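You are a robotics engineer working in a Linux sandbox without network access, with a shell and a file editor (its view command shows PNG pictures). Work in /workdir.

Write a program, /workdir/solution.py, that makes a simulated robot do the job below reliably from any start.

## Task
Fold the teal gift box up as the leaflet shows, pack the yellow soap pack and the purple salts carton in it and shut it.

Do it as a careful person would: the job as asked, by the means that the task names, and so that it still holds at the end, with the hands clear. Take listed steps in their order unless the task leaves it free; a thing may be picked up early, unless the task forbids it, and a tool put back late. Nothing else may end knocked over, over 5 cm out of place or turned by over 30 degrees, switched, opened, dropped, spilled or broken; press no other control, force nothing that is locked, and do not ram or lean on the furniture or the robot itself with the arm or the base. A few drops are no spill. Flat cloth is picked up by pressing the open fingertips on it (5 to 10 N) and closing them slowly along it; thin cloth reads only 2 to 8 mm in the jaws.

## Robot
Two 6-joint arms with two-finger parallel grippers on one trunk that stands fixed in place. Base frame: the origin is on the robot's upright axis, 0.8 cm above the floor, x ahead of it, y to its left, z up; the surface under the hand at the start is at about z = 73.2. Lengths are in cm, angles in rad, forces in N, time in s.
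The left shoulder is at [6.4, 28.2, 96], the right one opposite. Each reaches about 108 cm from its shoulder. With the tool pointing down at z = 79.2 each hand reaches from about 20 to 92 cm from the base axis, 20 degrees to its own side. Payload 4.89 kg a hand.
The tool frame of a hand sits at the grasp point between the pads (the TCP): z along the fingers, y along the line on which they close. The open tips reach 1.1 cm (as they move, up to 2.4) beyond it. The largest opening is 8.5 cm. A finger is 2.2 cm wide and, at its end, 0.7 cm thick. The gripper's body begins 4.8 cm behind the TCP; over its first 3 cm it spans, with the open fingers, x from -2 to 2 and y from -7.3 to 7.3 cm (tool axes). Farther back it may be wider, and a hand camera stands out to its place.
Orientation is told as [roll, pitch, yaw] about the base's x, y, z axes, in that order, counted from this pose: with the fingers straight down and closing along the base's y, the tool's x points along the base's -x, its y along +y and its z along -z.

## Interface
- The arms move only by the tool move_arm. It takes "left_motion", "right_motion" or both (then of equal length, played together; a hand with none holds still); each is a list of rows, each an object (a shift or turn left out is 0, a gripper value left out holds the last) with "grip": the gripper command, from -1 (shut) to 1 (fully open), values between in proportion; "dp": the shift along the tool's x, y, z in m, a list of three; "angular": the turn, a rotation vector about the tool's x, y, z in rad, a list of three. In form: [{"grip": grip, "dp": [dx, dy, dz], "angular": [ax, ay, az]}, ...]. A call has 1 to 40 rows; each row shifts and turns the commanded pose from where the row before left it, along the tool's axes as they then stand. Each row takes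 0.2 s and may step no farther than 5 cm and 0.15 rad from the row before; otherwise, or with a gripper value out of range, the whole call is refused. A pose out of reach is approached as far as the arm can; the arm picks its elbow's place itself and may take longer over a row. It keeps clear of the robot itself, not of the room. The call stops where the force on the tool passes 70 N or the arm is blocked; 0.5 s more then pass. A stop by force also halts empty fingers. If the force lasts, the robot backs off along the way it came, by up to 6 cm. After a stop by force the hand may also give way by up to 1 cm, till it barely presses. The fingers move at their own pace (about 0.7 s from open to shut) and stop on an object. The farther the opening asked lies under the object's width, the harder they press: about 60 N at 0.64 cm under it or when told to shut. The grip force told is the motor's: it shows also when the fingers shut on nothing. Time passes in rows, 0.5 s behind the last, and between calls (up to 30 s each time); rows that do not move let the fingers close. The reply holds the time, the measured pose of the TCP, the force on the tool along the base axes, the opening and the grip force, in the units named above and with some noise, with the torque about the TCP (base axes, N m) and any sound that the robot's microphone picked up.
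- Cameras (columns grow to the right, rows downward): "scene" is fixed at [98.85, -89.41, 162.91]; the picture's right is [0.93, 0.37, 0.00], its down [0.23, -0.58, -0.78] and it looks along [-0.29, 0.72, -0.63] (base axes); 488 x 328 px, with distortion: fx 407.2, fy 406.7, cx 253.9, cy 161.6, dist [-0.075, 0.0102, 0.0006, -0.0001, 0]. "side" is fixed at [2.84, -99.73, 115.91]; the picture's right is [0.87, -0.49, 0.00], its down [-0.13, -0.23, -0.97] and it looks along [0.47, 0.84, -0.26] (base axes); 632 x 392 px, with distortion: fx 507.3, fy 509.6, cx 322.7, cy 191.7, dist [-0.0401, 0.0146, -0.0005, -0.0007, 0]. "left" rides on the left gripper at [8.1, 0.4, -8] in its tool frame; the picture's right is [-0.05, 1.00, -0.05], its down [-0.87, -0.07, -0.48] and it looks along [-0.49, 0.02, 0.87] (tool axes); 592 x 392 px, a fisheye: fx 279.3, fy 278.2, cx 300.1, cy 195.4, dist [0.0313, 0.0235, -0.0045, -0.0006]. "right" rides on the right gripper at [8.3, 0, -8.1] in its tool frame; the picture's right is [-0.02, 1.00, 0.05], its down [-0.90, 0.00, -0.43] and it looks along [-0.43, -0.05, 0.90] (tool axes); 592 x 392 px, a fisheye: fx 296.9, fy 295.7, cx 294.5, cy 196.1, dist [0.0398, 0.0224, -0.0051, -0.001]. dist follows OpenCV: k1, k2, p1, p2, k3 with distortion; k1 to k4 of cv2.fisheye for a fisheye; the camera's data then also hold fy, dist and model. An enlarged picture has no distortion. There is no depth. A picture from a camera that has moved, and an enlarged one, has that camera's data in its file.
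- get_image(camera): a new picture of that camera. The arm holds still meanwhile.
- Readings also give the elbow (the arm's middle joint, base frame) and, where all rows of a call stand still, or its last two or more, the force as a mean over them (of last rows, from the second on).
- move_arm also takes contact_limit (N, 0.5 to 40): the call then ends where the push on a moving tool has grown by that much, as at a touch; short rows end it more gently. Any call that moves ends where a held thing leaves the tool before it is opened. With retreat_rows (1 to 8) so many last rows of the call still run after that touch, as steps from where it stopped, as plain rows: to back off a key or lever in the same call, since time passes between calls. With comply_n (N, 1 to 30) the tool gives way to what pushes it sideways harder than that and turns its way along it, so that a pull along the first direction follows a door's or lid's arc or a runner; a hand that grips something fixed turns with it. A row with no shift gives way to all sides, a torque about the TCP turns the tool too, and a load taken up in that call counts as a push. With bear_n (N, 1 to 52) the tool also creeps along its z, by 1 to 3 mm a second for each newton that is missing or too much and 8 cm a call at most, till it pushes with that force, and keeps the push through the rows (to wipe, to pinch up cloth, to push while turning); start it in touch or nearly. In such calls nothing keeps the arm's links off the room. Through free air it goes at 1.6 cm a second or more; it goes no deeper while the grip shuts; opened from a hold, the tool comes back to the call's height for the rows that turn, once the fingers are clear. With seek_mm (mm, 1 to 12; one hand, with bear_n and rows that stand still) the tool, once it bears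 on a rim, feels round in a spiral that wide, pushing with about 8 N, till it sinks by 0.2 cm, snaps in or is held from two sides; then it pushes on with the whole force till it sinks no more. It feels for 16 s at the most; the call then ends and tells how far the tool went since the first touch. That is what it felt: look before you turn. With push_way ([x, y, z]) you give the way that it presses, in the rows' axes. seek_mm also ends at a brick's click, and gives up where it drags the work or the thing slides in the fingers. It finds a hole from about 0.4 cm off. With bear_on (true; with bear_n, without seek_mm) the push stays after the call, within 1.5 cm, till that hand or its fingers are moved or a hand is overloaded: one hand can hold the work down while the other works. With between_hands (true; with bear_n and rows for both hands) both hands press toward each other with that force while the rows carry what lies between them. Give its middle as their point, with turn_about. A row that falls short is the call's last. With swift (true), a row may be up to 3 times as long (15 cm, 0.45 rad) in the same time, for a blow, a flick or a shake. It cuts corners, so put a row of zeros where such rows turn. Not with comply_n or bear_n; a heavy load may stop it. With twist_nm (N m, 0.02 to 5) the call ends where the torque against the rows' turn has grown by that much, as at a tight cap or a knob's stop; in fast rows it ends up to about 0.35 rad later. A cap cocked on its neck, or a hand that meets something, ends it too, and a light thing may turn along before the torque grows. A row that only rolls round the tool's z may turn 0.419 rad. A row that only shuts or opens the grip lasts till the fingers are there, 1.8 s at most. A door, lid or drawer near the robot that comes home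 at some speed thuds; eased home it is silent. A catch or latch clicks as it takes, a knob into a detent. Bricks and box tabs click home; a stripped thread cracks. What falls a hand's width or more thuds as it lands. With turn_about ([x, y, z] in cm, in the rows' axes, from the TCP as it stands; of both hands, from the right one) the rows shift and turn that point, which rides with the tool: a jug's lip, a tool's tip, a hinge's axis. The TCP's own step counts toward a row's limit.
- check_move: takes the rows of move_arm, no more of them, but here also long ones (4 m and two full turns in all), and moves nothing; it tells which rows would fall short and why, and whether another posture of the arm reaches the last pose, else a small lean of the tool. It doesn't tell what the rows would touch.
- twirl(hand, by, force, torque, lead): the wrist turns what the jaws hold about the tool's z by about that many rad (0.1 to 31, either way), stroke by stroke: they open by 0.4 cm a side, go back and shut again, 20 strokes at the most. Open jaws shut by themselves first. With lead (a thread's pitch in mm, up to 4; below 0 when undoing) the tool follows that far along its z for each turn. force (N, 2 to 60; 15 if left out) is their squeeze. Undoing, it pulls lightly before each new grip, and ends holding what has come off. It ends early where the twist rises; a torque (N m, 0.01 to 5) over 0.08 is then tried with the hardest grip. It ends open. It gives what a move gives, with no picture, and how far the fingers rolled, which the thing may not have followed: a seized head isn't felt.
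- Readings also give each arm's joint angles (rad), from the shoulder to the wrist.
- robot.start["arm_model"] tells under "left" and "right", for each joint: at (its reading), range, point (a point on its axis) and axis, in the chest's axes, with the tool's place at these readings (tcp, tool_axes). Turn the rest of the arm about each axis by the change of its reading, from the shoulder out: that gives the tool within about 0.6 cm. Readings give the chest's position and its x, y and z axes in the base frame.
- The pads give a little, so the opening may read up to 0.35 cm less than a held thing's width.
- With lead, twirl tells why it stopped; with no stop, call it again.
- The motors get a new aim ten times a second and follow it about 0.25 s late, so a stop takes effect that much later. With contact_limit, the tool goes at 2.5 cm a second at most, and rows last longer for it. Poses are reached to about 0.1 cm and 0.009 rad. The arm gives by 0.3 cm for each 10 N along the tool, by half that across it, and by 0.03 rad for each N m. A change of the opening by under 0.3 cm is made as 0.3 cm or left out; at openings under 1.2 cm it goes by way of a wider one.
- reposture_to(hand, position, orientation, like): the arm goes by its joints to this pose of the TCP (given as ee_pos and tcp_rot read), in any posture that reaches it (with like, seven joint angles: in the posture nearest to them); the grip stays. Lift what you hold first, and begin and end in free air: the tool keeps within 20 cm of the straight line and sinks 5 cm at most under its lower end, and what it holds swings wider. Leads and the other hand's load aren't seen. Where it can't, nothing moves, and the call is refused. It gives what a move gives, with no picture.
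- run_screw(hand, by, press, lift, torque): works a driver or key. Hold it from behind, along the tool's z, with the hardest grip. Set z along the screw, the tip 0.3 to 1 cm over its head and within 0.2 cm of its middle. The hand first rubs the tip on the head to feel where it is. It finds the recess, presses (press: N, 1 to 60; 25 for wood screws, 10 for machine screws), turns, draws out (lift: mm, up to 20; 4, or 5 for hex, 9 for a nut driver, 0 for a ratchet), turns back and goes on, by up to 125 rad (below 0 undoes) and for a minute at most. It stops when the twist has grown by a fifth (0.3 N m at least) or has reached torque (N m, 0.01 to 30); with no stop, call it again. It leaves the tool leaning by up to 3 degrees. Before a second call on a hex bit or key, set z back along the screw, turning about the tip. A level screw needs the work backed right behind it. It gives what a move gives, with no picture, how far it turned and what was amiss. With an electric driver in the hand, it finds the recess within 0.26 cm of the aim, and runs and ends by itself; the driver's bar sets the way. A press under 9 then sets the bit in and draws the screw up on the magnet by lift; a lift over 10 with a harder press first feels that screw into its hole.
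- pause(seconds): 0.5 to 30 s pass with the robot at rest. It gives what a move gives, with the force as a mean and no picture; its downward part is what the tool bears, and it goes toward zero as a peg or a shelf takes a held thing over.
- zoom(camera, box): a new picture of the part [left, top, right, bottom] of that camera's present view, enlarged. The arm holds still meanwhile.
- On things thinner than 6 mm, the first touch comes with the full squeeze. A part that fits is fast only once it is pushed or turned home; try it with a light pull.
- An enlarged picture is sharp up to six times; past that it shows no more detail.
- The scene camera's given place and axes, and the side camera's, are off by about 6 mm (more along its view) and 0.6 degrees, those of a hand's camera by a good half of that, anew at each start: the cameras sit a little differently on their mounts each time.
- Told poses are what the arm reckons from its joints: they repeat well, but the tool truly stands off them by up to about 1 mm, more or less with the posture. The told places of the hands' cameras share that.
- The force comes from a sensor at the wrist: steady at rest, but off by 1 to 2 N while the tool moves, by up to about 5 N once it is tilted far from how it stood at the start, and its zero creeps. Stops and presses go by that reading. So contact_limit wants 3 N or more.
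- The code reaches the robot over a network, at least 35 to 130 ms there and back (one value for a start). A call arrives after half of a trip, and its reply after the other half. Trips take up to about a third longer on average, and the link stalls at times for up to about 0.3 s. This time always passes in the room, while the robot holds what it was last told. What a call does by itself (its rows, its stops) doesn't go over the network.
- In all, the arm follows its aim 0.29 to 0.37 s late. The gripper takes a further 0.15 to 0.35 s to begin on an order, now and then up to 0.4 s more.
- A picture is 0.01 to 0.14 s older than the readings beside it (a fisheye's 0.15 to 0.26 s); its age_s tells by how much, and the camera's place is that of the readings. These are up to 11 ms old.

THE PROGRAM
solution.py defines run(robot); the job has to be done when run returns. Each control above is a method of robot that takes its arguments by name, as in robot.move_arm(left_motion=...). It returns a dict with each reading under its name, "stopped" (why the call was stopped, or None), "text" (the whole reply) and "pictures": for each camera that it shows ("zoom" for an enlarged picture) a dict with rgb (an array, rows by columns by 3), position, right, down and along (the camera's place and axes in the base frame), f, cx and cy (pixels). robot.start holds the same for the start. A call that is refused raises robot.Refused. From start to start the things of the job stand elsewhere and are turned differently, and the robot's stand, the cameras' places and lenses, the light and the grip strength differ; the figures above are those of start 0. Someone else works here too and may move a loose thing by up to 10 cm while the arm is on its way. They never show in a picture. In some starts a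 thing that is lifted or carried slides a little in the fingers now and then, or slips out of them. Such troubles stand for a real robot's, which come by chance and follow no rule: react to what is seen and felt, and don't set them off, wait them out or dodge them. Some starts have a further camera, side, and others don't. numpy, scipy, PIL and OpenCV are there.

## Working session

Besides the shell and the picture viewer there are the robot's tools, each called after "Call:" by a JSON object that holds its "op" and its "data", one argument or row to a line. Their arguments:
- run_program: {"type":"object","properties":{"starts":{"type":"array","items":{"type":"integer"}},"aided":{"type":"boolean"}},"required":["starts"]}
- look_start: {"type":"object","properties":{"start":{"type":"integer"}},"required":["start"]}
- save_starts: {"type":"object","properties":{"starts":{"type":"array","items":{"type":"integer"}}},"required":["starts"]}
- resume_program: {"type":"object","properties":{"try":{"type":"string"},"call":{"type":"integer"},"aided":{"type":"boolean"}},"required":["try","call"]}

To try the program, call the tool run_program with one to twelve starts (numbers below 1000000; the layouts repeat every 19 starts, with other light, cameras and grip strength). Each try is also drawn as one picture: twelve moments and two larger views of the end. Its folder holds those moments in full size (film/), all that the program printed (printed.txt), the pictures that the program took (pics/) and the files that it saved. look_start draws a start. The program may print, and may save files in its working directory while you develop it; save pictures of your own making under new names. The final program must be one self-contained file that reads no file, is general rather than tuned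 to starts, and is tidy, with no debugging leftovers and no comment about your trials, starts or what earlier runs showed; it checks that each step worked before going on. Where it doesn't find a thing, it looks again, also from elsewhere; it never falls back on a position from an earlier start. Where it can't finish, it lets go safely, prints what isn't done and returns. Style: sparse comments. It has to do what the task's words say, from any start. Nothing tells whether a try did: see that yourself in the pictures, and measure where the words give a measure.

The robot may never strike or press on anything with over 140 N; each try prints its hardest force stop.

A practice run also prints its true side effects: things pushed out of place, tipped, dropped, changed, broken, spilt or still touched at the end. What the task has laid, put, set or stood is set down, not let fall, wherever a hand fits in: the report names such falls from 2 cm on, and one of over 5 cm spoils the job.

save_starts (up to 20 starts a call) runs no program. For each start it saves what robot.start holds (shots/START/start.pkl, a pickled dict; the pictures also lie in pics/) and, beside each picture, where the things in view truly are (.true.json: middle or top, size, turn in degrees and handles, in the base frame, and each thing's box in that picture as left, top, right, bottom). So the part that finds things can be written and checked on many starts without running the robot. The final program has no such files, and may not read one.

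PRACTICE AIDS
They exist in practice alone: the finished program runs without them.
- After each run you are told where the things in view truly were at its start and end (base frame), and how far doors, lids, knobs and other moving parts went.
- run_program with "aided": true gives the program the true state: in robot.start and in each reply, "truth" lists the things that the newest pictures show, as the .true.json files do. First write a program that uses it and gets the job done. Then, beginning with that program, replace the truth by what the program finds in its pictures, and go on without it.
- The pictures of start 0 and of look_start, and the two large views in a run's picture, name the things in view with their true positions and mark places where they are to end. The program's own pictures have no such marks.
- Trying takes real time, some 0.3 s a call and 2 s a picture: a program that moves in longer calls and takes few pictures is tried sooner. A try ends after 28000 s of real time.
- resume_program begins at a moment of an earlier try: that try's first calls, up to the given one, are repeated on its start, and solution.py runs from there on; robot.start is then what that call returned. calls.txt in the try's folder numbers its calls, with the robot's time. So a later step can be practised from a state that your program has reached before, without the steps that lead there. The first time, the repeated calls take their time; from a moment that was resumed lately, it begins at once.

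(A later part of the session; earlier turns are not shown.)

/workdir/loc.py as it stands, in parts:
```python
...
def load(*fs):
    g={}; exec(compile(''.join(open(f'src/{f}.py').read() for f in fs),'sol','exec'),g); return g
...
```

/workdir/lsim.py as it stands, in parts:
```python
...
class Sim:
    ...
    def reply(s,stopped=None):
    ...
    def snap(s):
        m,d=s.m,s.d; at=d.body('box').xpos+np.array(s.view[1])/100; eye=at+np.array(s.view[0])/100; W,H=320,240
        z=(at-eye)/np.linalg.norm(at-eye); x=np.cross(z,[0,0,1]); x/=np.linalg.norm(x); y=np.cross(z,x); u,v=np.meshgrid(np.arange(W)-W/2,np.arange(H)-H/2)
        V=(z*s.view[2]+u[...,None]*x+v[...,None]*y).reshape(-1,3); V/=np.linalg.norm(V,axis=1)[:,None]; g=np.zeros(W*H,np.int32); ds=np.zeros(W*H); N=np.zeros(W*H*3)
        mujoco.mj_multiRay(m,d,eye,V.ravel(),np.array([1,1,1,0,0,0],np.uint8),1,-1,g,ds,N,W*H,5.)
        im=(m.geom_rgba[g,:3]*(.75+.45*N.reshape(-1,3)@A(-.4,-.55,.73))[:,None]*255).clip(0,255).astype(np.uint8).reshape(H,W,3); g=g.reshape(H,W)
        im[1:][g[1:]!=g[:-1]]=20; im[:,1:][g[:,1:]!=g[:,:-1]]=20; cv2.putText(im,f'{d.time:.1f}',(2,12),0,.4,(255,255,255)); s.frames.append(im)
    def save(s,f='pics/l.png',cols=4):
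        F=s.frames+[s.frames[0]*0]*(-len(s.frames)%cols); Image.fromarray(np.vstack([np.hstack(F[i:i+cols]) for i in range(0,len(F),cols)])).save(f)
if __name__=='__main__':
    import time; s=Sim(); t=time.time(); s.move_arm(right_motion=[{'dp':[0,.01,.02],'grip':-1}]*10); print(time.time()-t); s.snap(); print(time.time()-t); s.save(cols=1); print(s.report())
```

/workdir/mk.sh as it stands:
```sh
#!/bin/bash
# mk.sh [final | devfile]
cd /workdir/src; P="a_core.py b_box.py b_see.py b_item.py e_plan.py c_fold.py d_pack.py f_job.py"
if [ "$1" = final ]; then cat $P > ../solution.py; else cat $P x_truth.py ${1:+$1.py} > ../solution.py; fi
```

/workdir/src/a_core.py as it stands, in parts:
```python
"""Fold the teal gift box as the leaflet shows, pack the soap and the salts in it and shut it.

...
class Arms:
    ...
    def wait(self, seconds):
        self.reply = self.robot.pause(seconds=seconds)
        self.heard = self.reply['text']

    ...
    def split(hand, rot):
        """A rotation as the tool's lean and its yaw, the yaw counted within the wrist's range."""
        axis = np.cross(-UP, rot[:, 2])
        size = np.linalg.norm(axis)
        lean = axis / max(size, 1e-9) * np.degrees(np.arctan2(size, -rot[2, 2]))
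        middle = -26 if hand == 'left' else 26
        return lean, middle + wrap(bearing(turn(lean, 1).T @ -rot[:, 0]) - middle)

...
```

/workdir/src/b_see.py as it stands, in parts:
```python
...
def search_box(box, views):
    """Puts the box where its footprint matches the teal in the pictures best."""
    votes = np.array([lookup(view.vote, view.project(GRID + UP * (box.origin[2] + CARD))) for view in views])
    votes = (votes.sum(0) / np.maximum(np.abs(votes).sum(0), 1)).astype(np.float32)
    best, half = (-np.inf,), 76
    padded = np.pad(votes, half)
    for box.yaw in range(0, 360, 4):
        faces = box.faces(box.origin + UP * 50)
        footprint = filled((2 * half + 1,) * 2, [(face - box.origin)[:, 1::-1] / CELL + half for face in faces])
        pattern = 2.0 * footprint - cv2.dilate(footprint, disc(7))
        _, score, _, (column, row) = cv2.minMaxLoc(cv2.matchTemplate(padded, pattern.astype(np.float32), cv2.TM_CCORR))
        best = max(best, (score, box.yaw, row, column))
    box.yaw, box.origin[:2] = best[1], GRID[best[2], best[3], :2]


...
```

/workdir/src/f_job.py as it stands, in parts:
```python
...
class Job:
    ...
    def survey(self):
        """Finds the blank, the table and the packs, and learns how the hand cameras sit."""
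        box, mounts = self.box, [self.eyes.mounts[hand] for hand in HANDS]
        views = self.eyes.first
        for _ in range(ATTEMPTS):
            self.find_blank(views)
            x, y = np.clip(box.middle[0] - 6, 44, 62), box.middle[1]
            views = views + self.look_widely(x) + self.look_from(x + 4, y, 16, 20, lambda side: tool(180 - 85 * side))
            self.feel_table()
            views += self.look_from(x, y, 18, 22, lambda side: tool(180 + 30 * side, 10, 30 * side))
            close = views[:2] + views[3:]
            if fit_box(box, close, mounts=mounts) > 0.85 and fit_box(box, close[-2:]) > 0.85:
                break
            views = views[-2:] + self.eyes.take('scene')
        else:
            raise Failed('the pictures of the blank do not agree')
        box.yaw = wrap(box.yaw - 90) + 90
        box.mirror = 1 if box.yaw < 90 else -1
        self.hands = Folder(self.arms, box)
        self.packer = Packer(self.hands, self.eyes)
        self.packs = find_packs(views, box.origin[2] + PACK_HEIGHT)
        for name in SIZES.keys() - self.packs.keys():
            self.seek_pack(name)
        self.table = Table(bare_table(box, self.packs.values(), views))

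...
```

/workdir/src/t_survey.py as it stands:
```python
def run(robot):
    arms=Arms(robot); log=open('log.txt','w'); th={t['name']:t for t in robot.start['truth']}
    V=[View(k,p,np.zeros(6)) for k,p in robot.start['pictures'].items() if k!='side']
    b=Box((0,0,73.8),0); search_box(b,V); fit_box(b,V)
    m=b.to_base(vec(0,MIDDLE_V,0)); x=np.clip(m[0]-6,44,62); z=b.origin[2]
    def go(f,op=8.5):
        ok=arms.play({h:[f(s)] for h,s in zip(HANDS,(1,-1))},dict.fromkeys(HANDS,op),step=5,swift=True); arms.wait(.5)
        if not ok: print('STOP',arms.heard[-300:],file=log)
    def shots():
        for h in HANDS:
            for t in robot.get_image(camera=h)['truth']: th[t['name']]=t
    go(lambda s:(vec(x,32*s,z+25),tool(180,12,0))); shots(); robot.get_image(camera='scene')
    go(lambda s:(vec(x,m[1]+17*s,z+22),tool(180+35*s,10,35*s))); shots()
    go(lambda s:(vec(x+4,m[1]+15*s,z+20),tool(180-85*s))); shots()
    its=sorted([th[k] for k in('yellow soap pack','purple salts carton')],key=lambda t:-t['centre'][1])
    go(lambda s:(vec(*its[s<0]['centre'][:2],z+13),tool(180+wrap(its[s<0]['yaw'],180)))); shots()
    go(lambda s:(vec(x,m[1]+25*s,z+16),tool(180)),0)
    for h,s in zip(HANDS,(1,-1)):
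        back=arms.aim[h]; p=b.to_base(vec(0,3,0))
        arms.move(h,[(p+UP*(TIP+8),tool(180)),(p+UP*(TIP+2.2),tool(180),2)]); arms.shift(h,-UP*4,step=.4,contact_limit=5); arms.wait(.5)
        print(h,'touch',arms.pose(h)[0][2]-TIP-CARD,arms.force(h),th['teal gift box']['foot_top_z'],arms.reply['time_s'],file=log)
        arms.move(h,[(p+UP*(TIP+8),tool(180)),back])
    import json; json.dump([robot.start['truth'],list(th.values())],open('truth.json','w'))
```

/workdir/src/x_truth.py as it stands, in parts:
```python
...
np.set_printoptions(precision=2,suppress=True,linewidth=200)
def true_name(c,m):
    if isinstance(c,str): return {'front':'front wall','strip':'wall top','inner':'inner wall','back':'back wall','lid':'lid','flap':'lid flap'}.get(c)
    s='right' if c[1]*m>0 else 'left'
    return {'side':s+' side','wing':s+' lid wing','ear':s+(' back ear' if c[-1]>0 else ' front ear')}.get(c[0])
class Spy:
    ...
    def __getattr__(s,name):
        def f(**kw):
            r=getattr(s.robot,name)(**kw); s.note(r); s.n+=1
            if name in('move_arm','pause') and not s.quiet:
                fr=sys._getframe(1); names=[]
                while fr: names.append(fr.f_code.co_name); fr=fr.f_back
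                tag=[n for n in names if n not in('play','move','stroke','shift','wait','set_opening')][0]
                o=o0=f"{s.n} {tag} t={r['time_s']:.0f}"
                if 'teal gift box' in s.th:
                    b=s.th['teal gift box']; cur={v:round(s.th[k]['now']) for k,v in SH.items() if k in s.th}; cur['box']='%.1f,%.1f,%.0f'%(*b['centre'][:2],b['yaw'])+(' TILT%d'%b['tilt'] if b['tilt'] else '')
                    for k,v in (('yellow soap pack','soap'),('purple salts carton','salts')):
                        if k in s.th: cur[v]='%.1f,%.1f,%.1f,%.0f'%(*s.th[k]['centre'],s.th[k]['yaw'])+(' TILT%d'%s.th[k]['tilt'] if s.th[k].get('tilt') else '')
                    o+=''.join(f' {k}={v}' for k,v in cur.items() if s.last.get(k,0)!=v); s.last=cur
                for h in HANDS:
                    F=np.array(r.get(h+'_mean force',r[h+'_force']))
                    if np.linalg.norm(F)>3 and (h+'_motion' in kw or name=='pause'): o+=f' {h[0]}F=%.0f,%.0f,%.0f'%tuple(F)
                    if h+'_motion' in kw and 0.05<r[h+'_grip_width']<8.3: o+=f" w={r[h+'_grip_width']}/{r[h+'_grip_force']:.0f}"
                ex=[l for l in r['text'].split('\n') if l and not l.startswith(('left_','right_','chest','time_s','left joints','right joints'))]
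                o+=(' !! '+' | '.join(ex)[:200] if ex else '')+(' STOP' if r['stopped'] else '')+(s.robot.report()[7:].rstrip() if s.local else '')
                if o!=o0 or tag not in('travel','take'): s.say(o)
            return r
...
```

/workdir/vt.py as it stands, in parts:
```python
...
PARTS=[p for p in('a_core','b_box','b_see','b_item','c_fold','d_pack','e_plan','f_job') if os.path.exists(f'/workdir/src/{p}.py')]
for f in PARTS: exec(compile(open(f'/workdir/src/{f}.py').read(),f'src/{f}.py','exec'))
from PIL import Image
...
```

```bash
cd /workdir && cat > loc2.py <<'E'
"""offline run of the job with the vision replaced by the model's true state: loc2.py layout steps [simargs]"""
import sys,lsim,pickle,json,glob,numpy as np
def make(n,**kw):
    g={}; exec(compile(''.join(open(f'src/{f}.py').read() for f in 'a_core b_box b_see b_item e_plan c_fold d_pack f_job x_truth'.split()),'sol','exec'),g)
    th={}
    for m in(n,n+19):
        for f in glob.glob(f'shots/{m}/pics/*.true.json'):
            for t in json.load(open(f))['things']: th[t['name']]=t
    B=th['teal gift box']; st=[pickle.load(open(f'shots/{m}/start.pkl','rb')) for m in(n,n+19)]
    s=lsim.Sim(**dict(dict(box=(*B['centre'][:2],B['yaw']),z=B['foot_top_z'][0],items=[(*th[k]['centre'][:2],th[k]['yaw']) for k in('yellow soap pack','purple salts carton')]),**kw))
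    V=[g['View'](p,np.zeros(6)) for x in st for p in x['pictures'].values()]
    T=lambda:{t['name'].replace('teal gift box ',''):t for t in s.reply()['truth']}
    class Blind:
        vote=np.zeros((2,2)); eye=np.zeros(3); project=staticmethod(lambda p:p[...,:2])
    class Eyes:
        def __init__(e,arms): e.arms=arms; e.mounts={h:np.zeros(6) for h in('left','right')}; e.first=[Blind]*3
        def take(e,*c): e.arms.wait(.5); return [Blind]*len(c)
    def crease(b,v,c,a=None): b.angles[c]=T()[g['true_name'](c,b.mirror)]['now']
    def fit(b,v,creases=(),**k):
        t=T()['teal gift box']; b.origin[:2]=t['centre'][:2]; b.yaw+=g['wrap'](t['yaw']-b.yaw); [crease(b,v,c) for c in creases]; return 1
    def packs(v,z):
        t=T(); return {m:g['Pack'](m,np.r_[t[k]['centre'][:2],z],t[k]['yaw'],np.array(t[k]['size'][:2])) for m,k in((g['SOAP'],'yellow soap pack'),(g['SALTS'],'purple salts carton'))}
    bt=g['bare_table']; g.update(Eyes=Eyes,fit_box=fit,search_box=fit,search_crease=crease,search_ear=crease,find_packs=packs,bare_table=lambda b,p,v:bt(b,p,V))
    return g,s
if __name__=='__main__':
    g,s=make(int(sys.argv[1]),**eval(sys.argv[3] if len(sys.argv)>3 else '{}'))
    def dev(spy):
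        job=g['Job'](spy)
        for st in sys.argv[2].split(','): getattr(job,st)(); s.snap()
    g['dev']=dev
    try: g['run'](s)
    finally: s.snap(); s.save(cols=min(5,len(s.frames)))
E
time python3 loc2.py 11 survey,fold_sides 2>&1 | cut -c1-210
```

```text
1 travel t=2 box=56.3,9.0,85 soap=67.4,25.3,75.2,-4 salts=52.6,-42.6,75.2,3
6 feel_table t=8
7 feel_table t=10 rF=-0,0,8 STOP
8 feel_table t=10 rF=-0,0,8
  == survey n=10 err [0. 0.] 0.0
13 pick t=18 w=8.0/0
14 pick t=19 w=8.0/0
15 squeeze t=20 w=5.96/0
16 squeeze t=21 w=5.8/14 yellow soap pack/L_pad 28
17 carry t=23 soap=65.5,38.5,76.3,-0 w=5.8/14 yellow soap pack/L_pad 28
18 carry t=24 soap=65.5,38.5,76.2,-0 w=5.8/14 yellow soap pack/L_pad 28
19 set_down t=25 soap=65.5,38.5,75.2,-0 w=5.8/14 yellow soap pack/L_pad 28
20 set_down t=26 w=6.5/0
21 set_aside t=28
28 hold t=39 lF=0,0,21
29 lift_edge t=41 rF=-0,-0,13 table/R_pad 16
30 lift_edge t=43 box=56.3,9.1,85 rF=-1,-10,4 table/R_pad 9, L side/R_pad 10
31 lift_edge t=46 Ls=45 box=56.3,9.2,85 rF=-1,-12,8 table/R_pad 4, L side/R_pad 13
32 bend t=51 Ls=139 Lfe=-4 Lbe=-4 box=56.3,9.3,85 rF=-2,-24,33 table/R_pad 17, L side/R_pad 47, base/L back ear 161, base/L front ear 151, back wall/L back ear 40, front wall/L front ear 38
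33 bend t=58 lF=1,7,21 rF=-3,-23,33 base/L back ear 141, base/L front ear 133, L side/R_pad 40, back wall/L back ear 34, front wall/L front ear 34
34 bend t=60 Ls=81 Lfe=0 Lbe=0 box=56.2,9.3,85 base/L back ear 140, base/L front ear 131, L side/R_pad 39, back wall/L back ear 34, front wall/L front ear 33
  == measure 1.00 n=36 err [0. 0.] 0.0 Ls=81/81 Lbe=-0/-0 Lfe=-0/-0
41 hold t=72 lF=-0,0,21
42 bend t=77 Ls=141 Rs=1 Lfe=-5 Lbe=-6 box=56.2,9.5,86 rF=-3,-28,53 L side/R_pad 62, base/L back ear 211, base/L front ear 198, back wall/L back ear 64, front wall/L front ear 66
43 bend t=84 box=56.1,9.5,86 lF=1,8,21 rF=-4,-29,53 base/L back ear 207, base/L front ear 194, L side/R_pad 60, back wall/L back ear 54, front wall/L front ear 63
44 bend t=86 Ls=83 Rs=0 Lfe=0 Lbe=0 base/L back ear 208, base/L front ear 195, L side/R_pad 60, back wall/L back ear 52, front wall/L front ear 64
  == measure 1.00 n=46 err [0. 0.] 0.0 Ls=83/83 Lbe=-0/-0 Lfe=-0/-0
51 hold t=99 lF=-0,0,21
52 bend t=104 Ls=142 Rs=1 Lfe=-5 Lbe=-7 box=56.0,9.6,86 rF=-3,-31,60 L side/R_pad 68, base/L back ear 231, base/L front ear 217, back wall/L back ear 78, front wall/L front ear 89 GAP(3.7, 'L_blk', 'R_blk')
53 bend t=111 Lfe=-6 box=56.0,9.5,86 lF=1,10,21 rF=-3,-32,60 base/L back ear 230, base/L front ear 217, L side/R_pad 67, back wall/L back ear 63, front wall/L front ear 89 GAP(3.7, 'L_blk', 'R_blk')
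54 bend t=113 Ls=84 Rs=0 Lfe=0 Lbe=0 box=55.9,9.4,86 base/L back ear 232, base/L front ear 218, L side/R_pad 67, back wall/L back ear 60, front wall/L front ear 91 GAP(3.8, 'L_blk', 'R_blk')
55 travel t=116 box=55.9,9.5,86
  == measure 1.00 n=56 err [0. 0.] 0.0 Ls=84/84 Lbe=-0/-0 Lfe=-0/-0
61 hold t=126 lF=-0,0,21
62 bend t=131 Ls=142 Rs=1 Lfe=-5 Lbe=-6 box=55.8,9.6,87 rF=-3,-30,60 L side/R_pad 67, base/L back ear 230, base/L front ear 216, back wall/L back ear 80, front wall/L front ear 85 GAP(3.7, 'L_blk', 'R_blk')
63 bend t=138 Lfe=-6 Lbe=-7 lF=1,9,21 rF=-4,-31,60 base/L back ear 229, base/L front ear 215, L side/R_pad 67, back wall/L back ear 66, front wall/L front ear 85 GAP(3.7, 'L_blk', 'R_blk')
64 bend t=140 Ls=84 Rs=0 Lfe=0 Lbe=0 box=55.8,9.5,87 base/L back ear 230, base/L front ear 216, L side/R_pad 67, back wall/L back ear 64, front wall/L front ear 86 GAP(3.7, 'L_blk', 'R_blk')
65 travel t=142 box=55.7,9.5,87
  == measure 1.00 n=66 err [0. 0.] 0.0 Ls=84/84 Lbe=-0/-0 Lfe=-0/-0
Traceback (most recent call last):
  File "/workdir/loc2.py", line 31, in <module>
    try: g['run'](s)
         ~~~~~~~~^^^
  File "sol", line 1290, in run
  File "/workdir/loc2.py", line 29, in dev
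    for st in sys.argv[2].split(','): getattr(job,st)(); s.snap()
                                      ~~~~~~~~~~~~~~~^^
  File "sol", line 1118, in fold_sides
  File "sol", line 1090, in fold_side
  File "sol", line 1086, in fold_panel
  File "sol", line 921, in persist
Failed: could not fold a side up
real	0m30.004s
user	0m29.999s
sys	0m0.111s
```

```bash
cd /workdir && mkdir -p /tmp/l && seq 0 18 | xargs -P2 -I{} sh -c 'python3 loc2.py {} survey,fold_sides "dict(K=0.7)" > /tmp/l/{}.txt 2>&1'; for n in $(seq 0 18); do echo "-- $n aside:$(grep -c set_aside /tmp/l/$n.txt) $(grep -o 'box=[^ ]*' /tmp/l/$n.txt | tail -1) $(grep -o 'soap=[^ ]*' /tmp/l/$n.txt | tail -1) $(grep -o 'salts=[^ ]*' /tmp/l/$n.txt | tail -1)"; grep -E 'GAP\((-|[012])|UNREA|SINGU|PRINT|Error|Failed' /tmp/l/$n.txt | sed -E 's/(t=[0-9]+).*(GAP|[LR]\/UNREA|[LR]\/SINGU)/\1 \2/' | cut -c1-120 | head -4; done
```

```text
-- 0 aside:0 box=52.7,6.2,-180 soap=70.0,-27.1,74.2,-119 salts=58.9,42.5,74.2,-157
42 bend t=88 GAP(2.1, 'L_cpla', 'R_cplb')
43 bend t=95 GAP(2.0, 'L_cpla', 'R_cplb')
44 bend t=96 GAP(2.0, 'L_cpla', 'R_cplb')
-- 1 aside:0 box=57.8,6.2,-180 soap=67.4,37.2,74.5,-146 salts=74.1,-34.7,74.5,69
42 bend t=87 GAP(2.1, 'L_cpla', 'R_cplb')
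43 bend t=94 GAP(2.0, 'L_cpla', 'R_cplb')
44 bend t=96 GAP(2.0, 'L_cpla', 'R_cplb')
-- 2 aside:2 box=55.8,-6.3,-0 soap=71.5,34.0,75.0,180 salts=57.5,-38.0,75.0,0
68 bend t=116 GAP(2.1, 'L_cpla', 'R_cplb')
69 bend t=123 GAP(2.0, 'L_cpla', 'R_cplb')
70 bend t=125 GAP(2.0, 'L_cpla', 'R_cplb')
-- 3 aside:2 box=57.8,6.2,-180 soap=71.5,36.5,75.7,-0 salts=66.5,-39.0,75.7,-0
68 bend t=118 GAP(2.1, 'L_cpla', 'R_cplb')
69 bend t=125 GAP(2.1, 'L_cpla', 'R_cplb')
70 bend t=127 GAP(2.1, 'L_cpla', 'R_cplb')
-- 4 aside:1 box=55.8,6.2,-180 soap=65.4,36.7,74.4,93 salts=62.5,-39.0,74.3,-180
54 bend t=100 GAP(2.1, 'L_cpla', 'R_cplb')
55 bend t=107 GAP(2.1, 'L_cpla', 'R_cplb')
56 bend t=108 GAP(2.0, 'L_cpla', 'R_cplb')
-- 5 aside:2 box=48.8,12.2,-180 soap=48.0,51.0,75.7,-0 salts=55.5,-33.0,75.7,0
68 bend t=120 GAP(2.1, 'L_cpla', 'R_cplb')
69 bend t=127 GAP(2.1, 'L_cpla', 'R_folb')
70 bend t=129 GAP(2.0, 'L_cpla', 'R_cplb')
-- 6 aside:1 box=66.7,-6.4,-0 soap=68.5,44.7,75.4,-149 salts=76.0,-38.0,75.3,-180
54 bend t=104 GAP(2.1, 'L_cpla', 'R_cplb')
55 bend t=110 GAP(2.0, 'L_cpla', 'R_cplb')
56 bend t=112 GAP(2.0, 'L_cpla', 'R_cplb')
57 travel t=116 L/SINGULAR 1
-- 7 aside:1 box=54.8,6.2,-180 soap=72.5,-30.5,74.0,-180 salts=57.2,39.4,74.0,0
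54 bend t=101 GAP(2.1, 'L_cpla', 'R_cplb')
55 bend t=108 GAP(2.1, 'L_cpla', 'R_cplb')
56 bend t=109 GAP(2.0, 'L_cpla', 'R_cplb')
-- 8 aside:1 box=50.8,6.2,-180 soap=59.5,37.8,75.4,105 salts=65.0,-36.0,75.3,-0
55 bend t=100 GAP(2.1, 'L_cpla', 'R_cplb')
56 bend t=107 GAP(2.1, 'L_cpla', 'R_cplb')
57 bend t=109 GAP(2.0, 'L_cpla', 'R_cplb')
-- 9 aside:1 box=57.7,-6.3,-0 soap=59.9,37.8,74.9,-28 salts=72.0,-36.0,74.8,0
55 bend t=102 GAP(2.1, 'L_cpla', 'R_cplb')
56 bend t=109 GAP(2.0, 'L_cpla', 'R_cplb')
57 bend t=111 GAP(2.0, 'L_cpla', 'R_cplb')
-- 10 aside:1 box=48.8,8.2,-180 soap=62.5,-34.5,74.5,-180 salts=62.8,39.1,74.5,98
55 bend t=100 GAP(2.1, 'L_cpla', 'R_cplb')
56 bend t=107 GAP(2.0, 'L_cpla', 'R_cplb')
57 bend t=109 GAP(2.1, 'L_cpla', 'R_folb')
-- 11 aside:1 box=54.7,-6.3,-0 soap=65.5,38.5,75.2,-0 salts=52.6,-42.6,75.2,3
55 bend t=103 GAP(2.1, 'L_cpla', 'R_cplb')
56 bend t=110 GAP(2.0, 'L_cpla', 'R_cplb')
57 bend t=112 GAP(2.0, 'L_cpla', 'R_cplb')
-- 12 aside:1 box=54.8,9.2,-180 soap=62.4,54.7,75.7,28 salts=74.5,-25.0,75.7,-0
57 bend t=104 GAP(2.1, 'L_cpla', 'R_cplb')
58 bend t=111 GAP(2.0, 'L_cpla', 'R_cplb')
59 bend t=112 GAP(2.0, 'L_cpla', 'R_cplb')
-- 13 aside:2 box=57.7,-6.4,-0 soap=58.5,-38.0,75.7,-0 salts=63.0,39.0,75.7,-180
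68 bend t=115 GAP(2.0, 'L_cpla', 'R_cplb')
69 bend t=122 GAP(2.0, 'L_cpla', 'R_cplb')
70 bend t=124 GAP(2.0, 'L_cpla', 'R_cplb')
-- 14 aside:1 box=57.7,-6.4,-0 soap=71.0,-37.0,75.4,-180 salts=71.3,39.5,75.3,-20
54 bend t=100 GAP(2.1, 'L_cpla', 'R_cplb')
55 bend t=107 GAP(2.0, 'L_cpla', 'R_cplb')
56 bend t=109 GAP(2.0, 'L_cpla', 'R_cplb')
-- 15 aside:2 box=57.7,-6.3,-0 soap=71.5,-36.5,75.6,180 salts=75.4,34.5,75.5,-172
69 bend t=120 GAP(2.1, 'L_cpla', 'R_cplb')
70 bend t=127 GAP(2.0, 'L_cpla', 'R_cplb')
71 bend t=128 GAP(2.0, 'L_cpla', 'R_cplb')
-- 16 aside:2 box=58.7,-6.3,-0 soap=65.0,-38.0,75.8,0 salts=70.5,39.0,75.8,180
69 bend t=118 GAP(2.1, 'L_cpla', 'R_cplb')
70 bend t=125 GAP(2.0, 'L_cpla', 'R_cplb')
71 bend t=126 GAP(2.1, 'L_fola', 'R_cplb')
-- 17 aside:2 box=51.8,-6.3,0 soap=55.0,39.0,75.4,-0 salts=58.0,-38.0,75.3,-0
68 bend t=117 GAP(2.1, 'L_cpla', 'R_cplb')
69 bend t=124 GAP(2.0, 'L_cpla', 'R_cplb')
70 bend t=126 GAP(2.0, 'L_cpla', 'R_cplb')
-- 18 aside:2 box=48.8,14.2,-180 soap=49.0,-31.0,75.3,-0 salts=51.0,46.0,75.2,-180
49 travel t=81 GAP(2.0, 'L_cplb', 'R_cpla')
68 bend t=116 GAP(2.1, 'L_cpla', 'R_cplb')
69 bend t=123 GAP(2.1, 'L_cpla', 'R_cplb')
70 bend t=125 GAP(2.1, 'L_cpla', 'R_folb')
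```

```bash
cd /workdir
./mk.sh
```

```text
(no output)
```

Call:
{"op": "run_program", "data": {
  "starts": [0,13,12,6],
  "aided": true
}}

```text
start 0: the program ran to its end; ended at 449 s after 236 calls; force stops 0; side effects: none; picture: runs/034_start0/film.png
truly, at the start (base frame, cm): teal gift box middle [67.9, 8.7, 73.4], turned 107.0 degrees; yellow soap pack middle [70.0, -27.1, 74.2], turned -119.0 degrees; teal gift box inside top [67.7, 8.7, 73.5], turned 107.0 degrees; purple salts carton middle [58.9, 42.5, 74.2], turned -157.0 degrees; teal gift box left lid wing middle [51.0, -5.7, 73.4], turned to 0.0 degrees (shut 90.0, open 0.0); teal gift box left back ear middle [61.0, -3.7, 73.4], turned to 0.0 degrees (shut 90.0, open 0.0); teal gift box lid middle [48.7, 2.7, 73.4], turned to 0.0 degrees (shut 90.0, open 0.0); teal gift box back wall middle [58.0, 5.6, 73.4], turned to -0.0 degrees (shut 90.0, open 0.0); teal gift box right back ear middle [55.2, 15.0, 73.4], turned to 0.0 degrees (shut 90.0, open 0.0); teal gift box lid flap middle [39.8, -0.1, 73.4], turned to 0.0 degrees (shut 90.0, open 0.0); teal gift box left side middle [70.8, -0.6, 73.4], turned to -0.0 degrees (shut 90.0, open 0.0); teal gift box right side middle [64.9, 18.1, 73.4], turned to -0.0 degrees (shut 90.0, open 0.0); teal gift box right lid wing middle [45.8, 10.9, 73.4], turned to 0.0 degrees (shut 90.0, open 0.0); teal gift box right front ear middle [74.7, 21.1, 73.4], turned to -0.0 degrees (shut 90.0, open 0.0); teal gift box left front ear middle [80.6, 2.4, 73.4], turned to -0.0 degrees (shut 90.0, open 0.0); teal gift box front wall middle [77.7, 11.8, 73.4], turned to -0.0 degrees (shut 90.0, open 0.0)
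truly, at the end (base frame, cm): teal gift box middle [67.0, -2.9, 73.4], turned 142.0 degrees; yellow soap pack middle [70.0, -27.1, 74.2], turned -119.0 degrees; teal gift box inside top [66.9, -3.0, 73.5], turned 142.0 degrees; purple salts carton middle [58.9, 42.5, 74.2], turned -157.0 degrees; teal gift box lid middle [54.7, -18.8, 73.4], turned to 0.0 degrees (shut 90.0, open 0.0); teal gift box right front ear middle [65.8, 10.4, 75.8], turned to -33.6 degrees (shut 90.0, open 0.0); teal gift box lid flap middle [49.0, -26.2, 73.4], turned to 1.1 degrees (shut 90.0, open 0.0); teal gift box right lid wing middle [47.6, -13.8, 73.4], turned to 0.9 degrees (shut 90.0, open 0.0); teal gift box right back ear middle [58.8, -6.1, 76.3], turned to 85.9 degrees (shut 90.0, open 0.0); teal gift box left lid wing middle [61.4, -24.4, 73.4], turned to 1.2 degrees (shut 90.0, open 0.0); teal gift box left back ear middle [66.0, -11.6, 76.3], turned to 85.2 degrees (shut 90.0, open 0.0); teal gift box right side middle [61.1, 1.7, 76.0], turned to 84.4 degrees (shut 90.0, open 0.0); teal gift box back wall middle [60.7, -11.1, 73.4], turned to -0.0 degrees (shut 90.0, open 0.0); teal gift box inner wall middle [72.0, 3.7, 78.1], turned to 64.6 degrees (shut 90.0, open 0.0); teal gift box wall top middle [73.7, 5.9, 77.7], turned to 63.8 degrees (shut 90.0, open 0.0); teal gift box front wall middle [72.7, 4.6, 75.4], turned to 48.3 degrees (shut 90.0, open 0.0)
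truly, parts that move: teal gift box left lid wing turns from 90 (shut) to 0 (open) degrees: 0 at the start, 0 to 1.2 on the way, 1.2 at the end; teal gift box left back ear turns from 90 (shut) to 0 (open) degrees: 0 at the start, -67.8 to 148.8 on the way, 85.2 at the end; teal gift box lid turns from 90 (shut) to 0 (open) degrees: 0 at the start, 0 to 6.3 on the way, 0 at the end; teal gift box back wall turns from 90 (shut) to 0 (open) degrees: -0 at the start, -0.1 to 8.5 on the way, -0 at the end; teal gift box right back ear turns from 90 (shut) to 0 (open) degrees: 0 at the start, -65.9 to 149 on the way, 85.9 at the end; teal gift box lid flap turns from 90 (shut) to 0 (open) degrees: 0 at the start, 0 to 1.1 on the way, 1.1 at the end; teal gift box left side turns from 90 (shut) to 0 (open) degrees: -0 at the start, -0 to 157.7 on the way, 83.3 at the end; teal gift box right side turns from 90 (shut) to 0 (open) degrees: -0 at the start, -0 to 157 on the way, 84.4 at the end
lock the front wall: the left hand was stopped: stopped in row 7 (left hand): the held thing left the tool; the commanded pose is now the measured one
lock the front wall: the left hand was stopped: stopped in row 5 (left hand): the held thing left the tool; the commanded pose is now the measured one
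Stopped: the box does not look as it should. Not done: lock the front wall; fold the wings and the flap; pack the soap and the salts; shut the lid.

start 13: the program ran to its end; ended at 325 s after 198 calls; force stops 1, the hardest at 95 N; side effects: none; picture: runs/034_start13/film.png
truly, at the start (base frame, cm): teal gift box middle [59.1, -0.4, 74.8], turned -37.0 degrees; yellow soap pack middle [58.7, -31.7, 75.7], turned -3.0 degrees; teal gift box inside top [59.2, -0.2, 75.0], turned -37.0 degrees; purple salts carton middle [62.9, 37.8, 75.6], turned -109.0 degrees; teal gift box left lid wing middle [64.6, 21.2, 74.8], turned to 0.0 degrees (shut 90.0, open 0.0); teal gift box lid flap middle [77.0, 23.0, 74.8], turned to 0.0 degrees (shut 90.0, open 0.0); teal gift box lid middle [71.3, 15.6, 74.8], turned to 0.0 degrees (shut 90.0, open 0.0); teal gift box left back ear middle [57.6, 13.7, 74.8], turned to 0.0 degrees (shut 90.0, open 0.0); teal gift box right lid wing middle [78.5, 10.5, 74.8], turned to 0.0 degrees (shut 90.0, open 0.0); teal gift box back wall middle [65.4, 7.8, 74.8], turned to -0.0 degrees (shut 90.0, open 0.0); towel middle [80.7, 48.2, 77.3], its own corners [[81.6, 38.9, 75.0], [87.0, 47.8, 75.0], [85.7, 59.6, 75.0], [75.7, 40.3, 78.0]], 20% lying open; yellow t-shirt middle [87.5, -41.8, 78.5], its own corners (two of the hem, then the upper outer ends) [[95.7, -40.7, 75.2], [88.6, -42.1, 75.2], [82.8, -31.7, 75.2], [93.5, -49.0, 75.2]], the middle of its top edge [78.9, -39.6, 75.4], 20% lying open; teal gift box right front ear middle [60.6, -14.5, 74.8], turned to -0.0 degrees (shut 90.0, open 0.0); white washing tub middle [87.8, -40.8, 78.3], turned 92.0 degrees; teal gift box right back ear middle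 [73.1, 1.8, 74.8], turned to 0.0 degrees (shut 90.0, open 0.0); teal gift box left side middle [51.3, 5.6, 74.8], turned to -0.0 degrees (shut 90.0, open 0.0)
truly, at the end (base frame, cm): teal gift box middle [57.4, -6.4, 74.9], turned 0.0 degrees; yellow soap pack middle [52.3, -38.0, 75.7], turned 0.0 degrees; teal gift box inside top [57.4, -6.3, 75.0], turned 0.0 degrees; purple salts carton middle [62.8, 39.1, 75.6], turned -180.0 degrees; teal gift box right side middle [64.8, -6.5, 77.5], turned to 86.1 degrees (shut 90.0, open 0.0); teal gift box right back ear middle [61.9, 0.9, 77.7], turned to 88.4 degrees (shut 90.0, open 0.0); teal gift box right front ear middle [66.5, -16.2, 77.4], turned to -36.0 degrees (shut 90.0, open 0.0); teal gift box left side middle [50.1, -6.4, 77.5], turned to 86.6 degrees (shut 90.0, open 0.0); teal gift box front wall middle [57.4, -16.8, 74.8], turned to -0.0 degrees (shut 90.0, open 0.0); teal gift box left back ear middle [53.1, 1.1, 77.7], turned to 85.4 degrees (shut 90.0, open 0.0); teal gift box left front ear middle [48.4, -16.1, 77.4], turned to -36.0 degrees (shut 90.0, open 0.0); teal gift box wall top middle [57.4, -19.8, 74.9], turned to 0.0 degrees (shut 90.0, open 0.0); teal gift box back wall middle [57.5, 3.9, 74.9], turned to 0.0 degrees (shut 90.0, open 0.0); teal gift box inner wall middle [57.4, -22.7, 74.9], turned to 0.0 degrees (shut 90.0, open 0.0); teal gift box right lid wing middle [66.2, 14.0, 74.9], turned to 0.1 degrees (shut 90.0, open 0.0); teal gift box lid middle [57.5, 13.7, 74.9], turned to -0.0 degrees (shut 90.0, open 0.0)
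truly, parts that move: teal gift box left lid wing turns from 90 (shut) to 0 (open) degrees: 0 at the start, 0 to 0.1 on the way, 0.1 at the end; teal gift box lid flap turns from 90 (shut) to 0 (open) degrees: 0 at the start, 0 to 0 on the way, 0 at the end; teal gift box lid turns from 90 (shut) to 0 (open) degrees: 0 at the start, 0 to 0.2 on the way, -0 at the end; teal gift box left back ear turns from 90 (shut) to 0 (open) degrees: 0 at the start, -66.1 to 146.9 on the way, 85.4 at the end; teal gift box right lid wing turns from 90 (shut) to 0 (open) degrees: 0 at the start, 0 to 0.1 on the way, 0.1 at the end; teal gift box back wall turns from 90 (shut) to 0 (open) degrees: -0 at the start, -0.3 to -0 on the way, 0 at the end; teal gift box right front ear turns from 90 (shut) to 0 (open) degrees: -0 at the start, -66.9 to 0.2 on the way, -36 at the end; teal gift box right back ear turns from 90 (shut) to 0 (open) degrees: 0 at the start, -66.8 to 151.2 on the way, 88.4 at the end
set the soap pack aside: the soap pack is not squarely in the jaws
turn the blank: the box is not where it was
turn the blank: the box is not where it was
lock the front wall: the box is not where it was
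Stopped: a hand was stopped on its way: stopped in row 6 (right hand): the force on the tool passed its limit at 95 N (the readings are from after the stop) (hand on the other arm); the commanded pose is now the measured one. Not done: lock the front wall; fold the wings and the flap; pack the soap and the salts; shut the lid.

start 12: the program ran to its end; ended at 157 s after 99 calls; force stops 0; side effects: none; picture: runs/034_start12/film.png
truly, at the start (base frame, cm): teal gift box middle [68.3, 17.3, 74.8], turned -141.0 degrees; yellow soap pack middle [62.4, 54.8, 75.6], turned 28.0 degrees; teal gift box inside top [68.4, 17.2, 75.0], turned -141.0 degrees; purple salts carton middle [71.6, -18.4, 75.6], turned -18.0 degrees; teal gift box right back ear middle [67.1, 3.2, 74.8], turned to 0.0 degrees (shut 90.0, open 0.0); teal gift box right side middle [60.7, 11.2, 74.8], turned to -0.0 degrees (shut 90.0, open 0.0); teal gift box right lid wing middle [74.4, -4.1, 74.8], turned to 0.0 degrees (shut 90.0, open 0.0); teal gift box inner wall middle [58.1, 30.0, 74.8], turned to 0.0 degrees (shut 90.0, open 0.0); teal gift box right front ear middle [54.3, 19.2, 74.8], turned to -0.0 degrees (shut 90.0, open 0.0); teal gift box back wall middle [74.8, 9.3, 74.8], turned to -0.0 degrees (shut 90.0, open 0.0); teal gift box wall top middle [60.0, 27.7, 74.8], turned to -0.0 degrees (shut 90.0, open 0.0); teal gift box left front ear middle [69.5, 31.5, 74.8], turned to -0.0 degrees (shut 90.0, open 0.0); teal gift box front wall middle [61.8, 25.4, 74.8], turned to -0.0 degrees (shut 90.0, open 0.0); teal gift box lid middle [80.9, 1.7, 74.8], turned to 0.0 degrees (shut 90.0, open 0.0); teal gift box lid flap middle [86.8, -5.6, 74.8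], turned to 0.0 degrees (shut 90.0, open 0.0); towel middle [82.2, 63.7, 77.2], its own corners [[83.8, 54.5, 75.0], [88.4, 63.8, 75.0], [86.2, 75.4, 75.0], [77.8, 55.4, 77.9]], 20% lying open
truly, at the end (base frame, cm): teal gift box middle [68.5, 17.5, 74.8], turned -141.0 degrees; yellow soap pack middle [62.4, 54.8, 75.6], turned 28.0 degrees; teal gift box inside top [68.6, 17.3, 75.0], turned -141.0 degrees; purple salts carton middle [73.8, -21.0, 75.6], turned 0.0 degrees; teal gift box right back ear middle [68.0, 4.4, 77.5], turned to -30.0 degrees (shut 90.0, open 0.0); teal gift box left front ear middle [69.7, 31.6, 74.8], turned to 0.0 degrees (shut 90.0, open 0.0); teal gift box right side middle [63.0, 13.0, 77.5], turned to 90.8 degrees (shut 90.0, open 0.0); teal gift box wall top middle [60.2, 27.9, 74.8], turned to -0.0 degrees (shut 90.0, open 0.0); teal gift box front wall middle [62.0, 25.5, 74.8], turned to 0.0 degrees (shut 90.0, open 0.0); teal gift box right lid wing middle [74.5, -3.9, 74.8], turned to 0.0 degrees (shut 90.0, open 0.0); teal gift box back wall middle [75.0, 9.4, 74.8], turned to -0.0 degrees (shut 90.0, open 0.0); teal gift box inner wall middle [58.3, 30.2, 74.8], turned to -0.0 degrees (shut 90.0, open 0.0); teal gift box left side middle [76.2, 23.6, 74.8], turned to 0.0 degrees (shut 90.0, open 0.0); teal gift box lid middle [81.1, 1.8, 74.8], turned to 0.0 degrees (shut 90.0, open 0.0); teal gift box right front ear middle [55.6, 19.8, 77.5], turned to -30.0 degrees (shut 90.0, open 0.0); teal gift box left back ear middle [82.6, 15.6, 74.8], turned to 0.0 degrees (shut 90.0, open 0.0)
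truly, parts that move: teal gift box right back ear turns from 90 (shut) to 0 (open) degrees: 0 at the start, -57 to 0 on the way, -30 at the end; teal gift box right side turns from 90 (shut) to 0 (open) degrees: -0 at the start, -0 to 154.3 on the way, 90.8 at the end; teal gift box right lid wing turns from 90 (shut) to 0 (open) degrees: 0 at the start, 0 to 0 on the way, 0 at the end; teal gift box inner wall turns from 90 (shut) to 0 (open) degrees: 0 at the start, 0 to 0 on the way, -0 at the end; teal gift box right front ear turns from 90 (shut) to 0 (open) degrees: -0 at the start, -57.1 to -0 on the way, -30 at the end; teal gift box back wall turns from 90 (shut) to 0 (open) degrees: -0 at the start, -0 to -0 on the way, -0 at the end; teal gift box wall top turns from 90 (shut) to 0 (open) degrees: -0 at the start, -0 to -0 on the way, -0 at the end; teal gift box left front ear turns from 90 (shut) to 0 (open) degrees: -0 at the start, -0 to -0 on the way, 0 at the end
turn the blank: the box is not where it was
turn the blank: the box is not where it was
turn the blank: the box is not where it was
turn the blank: the box is not where it was
Stopped: could not turn the blank. Not done: fold the sides up; fold the ears in; lock the front wall; fold the wings and the flap; pack the soap and the salts; shut the lid.

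start 6: the program ran to its end; ended at 142 s after 77 calls; force stops 0; side effects: none; picture: runs/034_start6/film.png
truly, at the start (base frame, cm): teal gift box middle [77.5, 10.1, 74.6], turned 84.0 degrees; yellow soap pack middle [68.5, 44.7, 75.4], turned -149.0 degrees; teal gift box inside top [77.3, 10.1, 74.7], turned 84.0 degrees; purple salts carton middle [82.3, -27.8, 75.4], turned 157.0 degrees; teal gift box right lid wing middle [58.0, 20.7, 74.6], turned to 0.0 degrees (shut 90.0, open 0.0); teal gift box right back ear middle [68.2, 20.8, 74.6], turned to 0.0 degrees (shut 90.0, open 0.0); teal gift box right side middle [78.4, 19.8, 74.6], turned to -0.0 degrees (shut 90.0, open 0.0); teal gift box lid middle [57.5, 12.0, 74.6], turned to 0.0 degrees (shut 90.0, open 0.0); teal gift box left back ear middle [66.3, 1.3, 74.6], turned to 0.0 degrees (shut 90.0, open 0.0); teal gift box back wall middle [67.2, 11.1, 74.6], turned to -0.0 degrees (shut 90.0, open 0.0); teal gift box left side middle [76.5, 0.3, 74.6], turned to -0.0 degrees (shut 90.0, open 0.0); teal gift box lid flap middle [48.2, 12.9, 74.6], turned to 0.0 degrees (shut 90.0, open 0.0); teal gift box left lid wing middle [56.3, 3.4, 74.6], turned to 0.0 degrees (shut 90.0, open 0.0); teal gift box left front ear middle [86.8, -0.7, 74.6], turned to -0.0 degrees (shut 90.0, open 0.0); teal gift box right front ear middle [88.6, 18.8, 74.6], turned to -0.0 degrees (shut 90.0, open 0.0); towel middle [93.7, 56.3, 77.0], its own corners [[95.2, 47.1, 74.7], [99.9, 56.4, 74.7], [97.7, 68.0, 74.7], [89.2, 48.0, 77.7]], 20% lying open
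truly, at the end (base frame, cm): teal gift box middle [68.1, -6.4, 74.6], turned 0.0 degrees; yellow soap pack middle [68.5, 44.7, 75.4], turned -149.0 degrees; teal gift box inside top [68.1, -6.3, 74.7], turned 0.0 degrees; purple salts carton middle [76.0, -38.0, 75.4], turned 180.0 degrees; teal gift box right side middle [77.8, -6.4, 75.5], turned to 19.2 degrees (shut 90.0, open 0.0); teal gift box left side middle [61.0, -6.5, 77.3], turned to 90.2 degrees (shut 90.0, open 0.0); teal gift box right back ear middle [77.7, 3.9, 75.5], turned to 0.3 degrees (shut 90.0, open 0.0); teal gift box right front ear middle [77.8, -16.6, 75.5], turned to 0.0 degrees (shut 90.0, open 0.0); teal gift box left front ear middle [59.3, -16.2, 77.2], turned to -36.3 degrees (shut 90.0, open 0.0); teal gift box left back ear middle [59.2, 3.2, 77.2], turned to -36.2 degrees (shut 90.0, open 0.0); teal gift box front wall middle [68.2, -16.8, 74.6], turned to 0.0 degrees (shut 90.0, open 0.0); teal gift box back wall middle [68.0, 3.9, 74.6], turned to 0.0 degrees (shut 90.0, open 0.0); teal gift box wall top middle [68.2, -19.8, 74.6], turned to -0.0 degrees (shut 90.0, open 0.0); teal gift box inner wall middle [68.2, -22.7, 74.6], turned to -0.0 degrees (shut 90.0, open 0.0); teal gift box right lid wing middle [76.7, 14.1, 74.6], turned to 0.1 degrees (shut 90.0, open 0.0); teal gift box lid middle [68.0, 13.7, 74.6], turned to -0.0 degrees (shut 90.0, open 0.0)
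truly, parts that move: teal gift box right lid wing turns from 90 (shut) to 0 (open) degrees: 0 at the start, 0 to 0.1 on the way, 0.1 at the end; teal gift box right back ear turns from 90 (shut) to 0 (open) degrees: 0 at the start, 0 to 0.3 on the way, 0.3 at the end; teal gift box right side turns from 90 (shut) to 0 (open) degrees: -0 at the start, -0 to 46.7 on the way, 19.2 at the end; teal gift box lid turns from 90 (shut) to 0 (open) degrees: 0 at the start, 0 to 0.1 on the way, -0 at the end; teal gift box left back ear turns from 90 (shut) to 0 (open) degrees: 0 at the start, -66.7 to 0 on the way, -36.2 at the end; teal gift box back wall turns from 90 (shut) to 0 (open) degrees: -0 at the start, -0.1 to 0.1 on the way, 0 at the end; teal gift box left side turns from 90 (shut) to 0 (open) degrees: -0 at the start, -0 to 157.3 on the way, 90.2 at the end; teal gift box lid flap turns from 90 (shut) to 0 (open) degrees: 0 at the start, 0 to 0 on the way, 0 at the end
fold a side up: the left hand was stopped: None
Stopped: a hand was stopped on its way: None. Not done: fold the sides up; fold the ears in; lock the front wall; fold the wings and the flap; pack the soap and the salts; shut the lid.
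```

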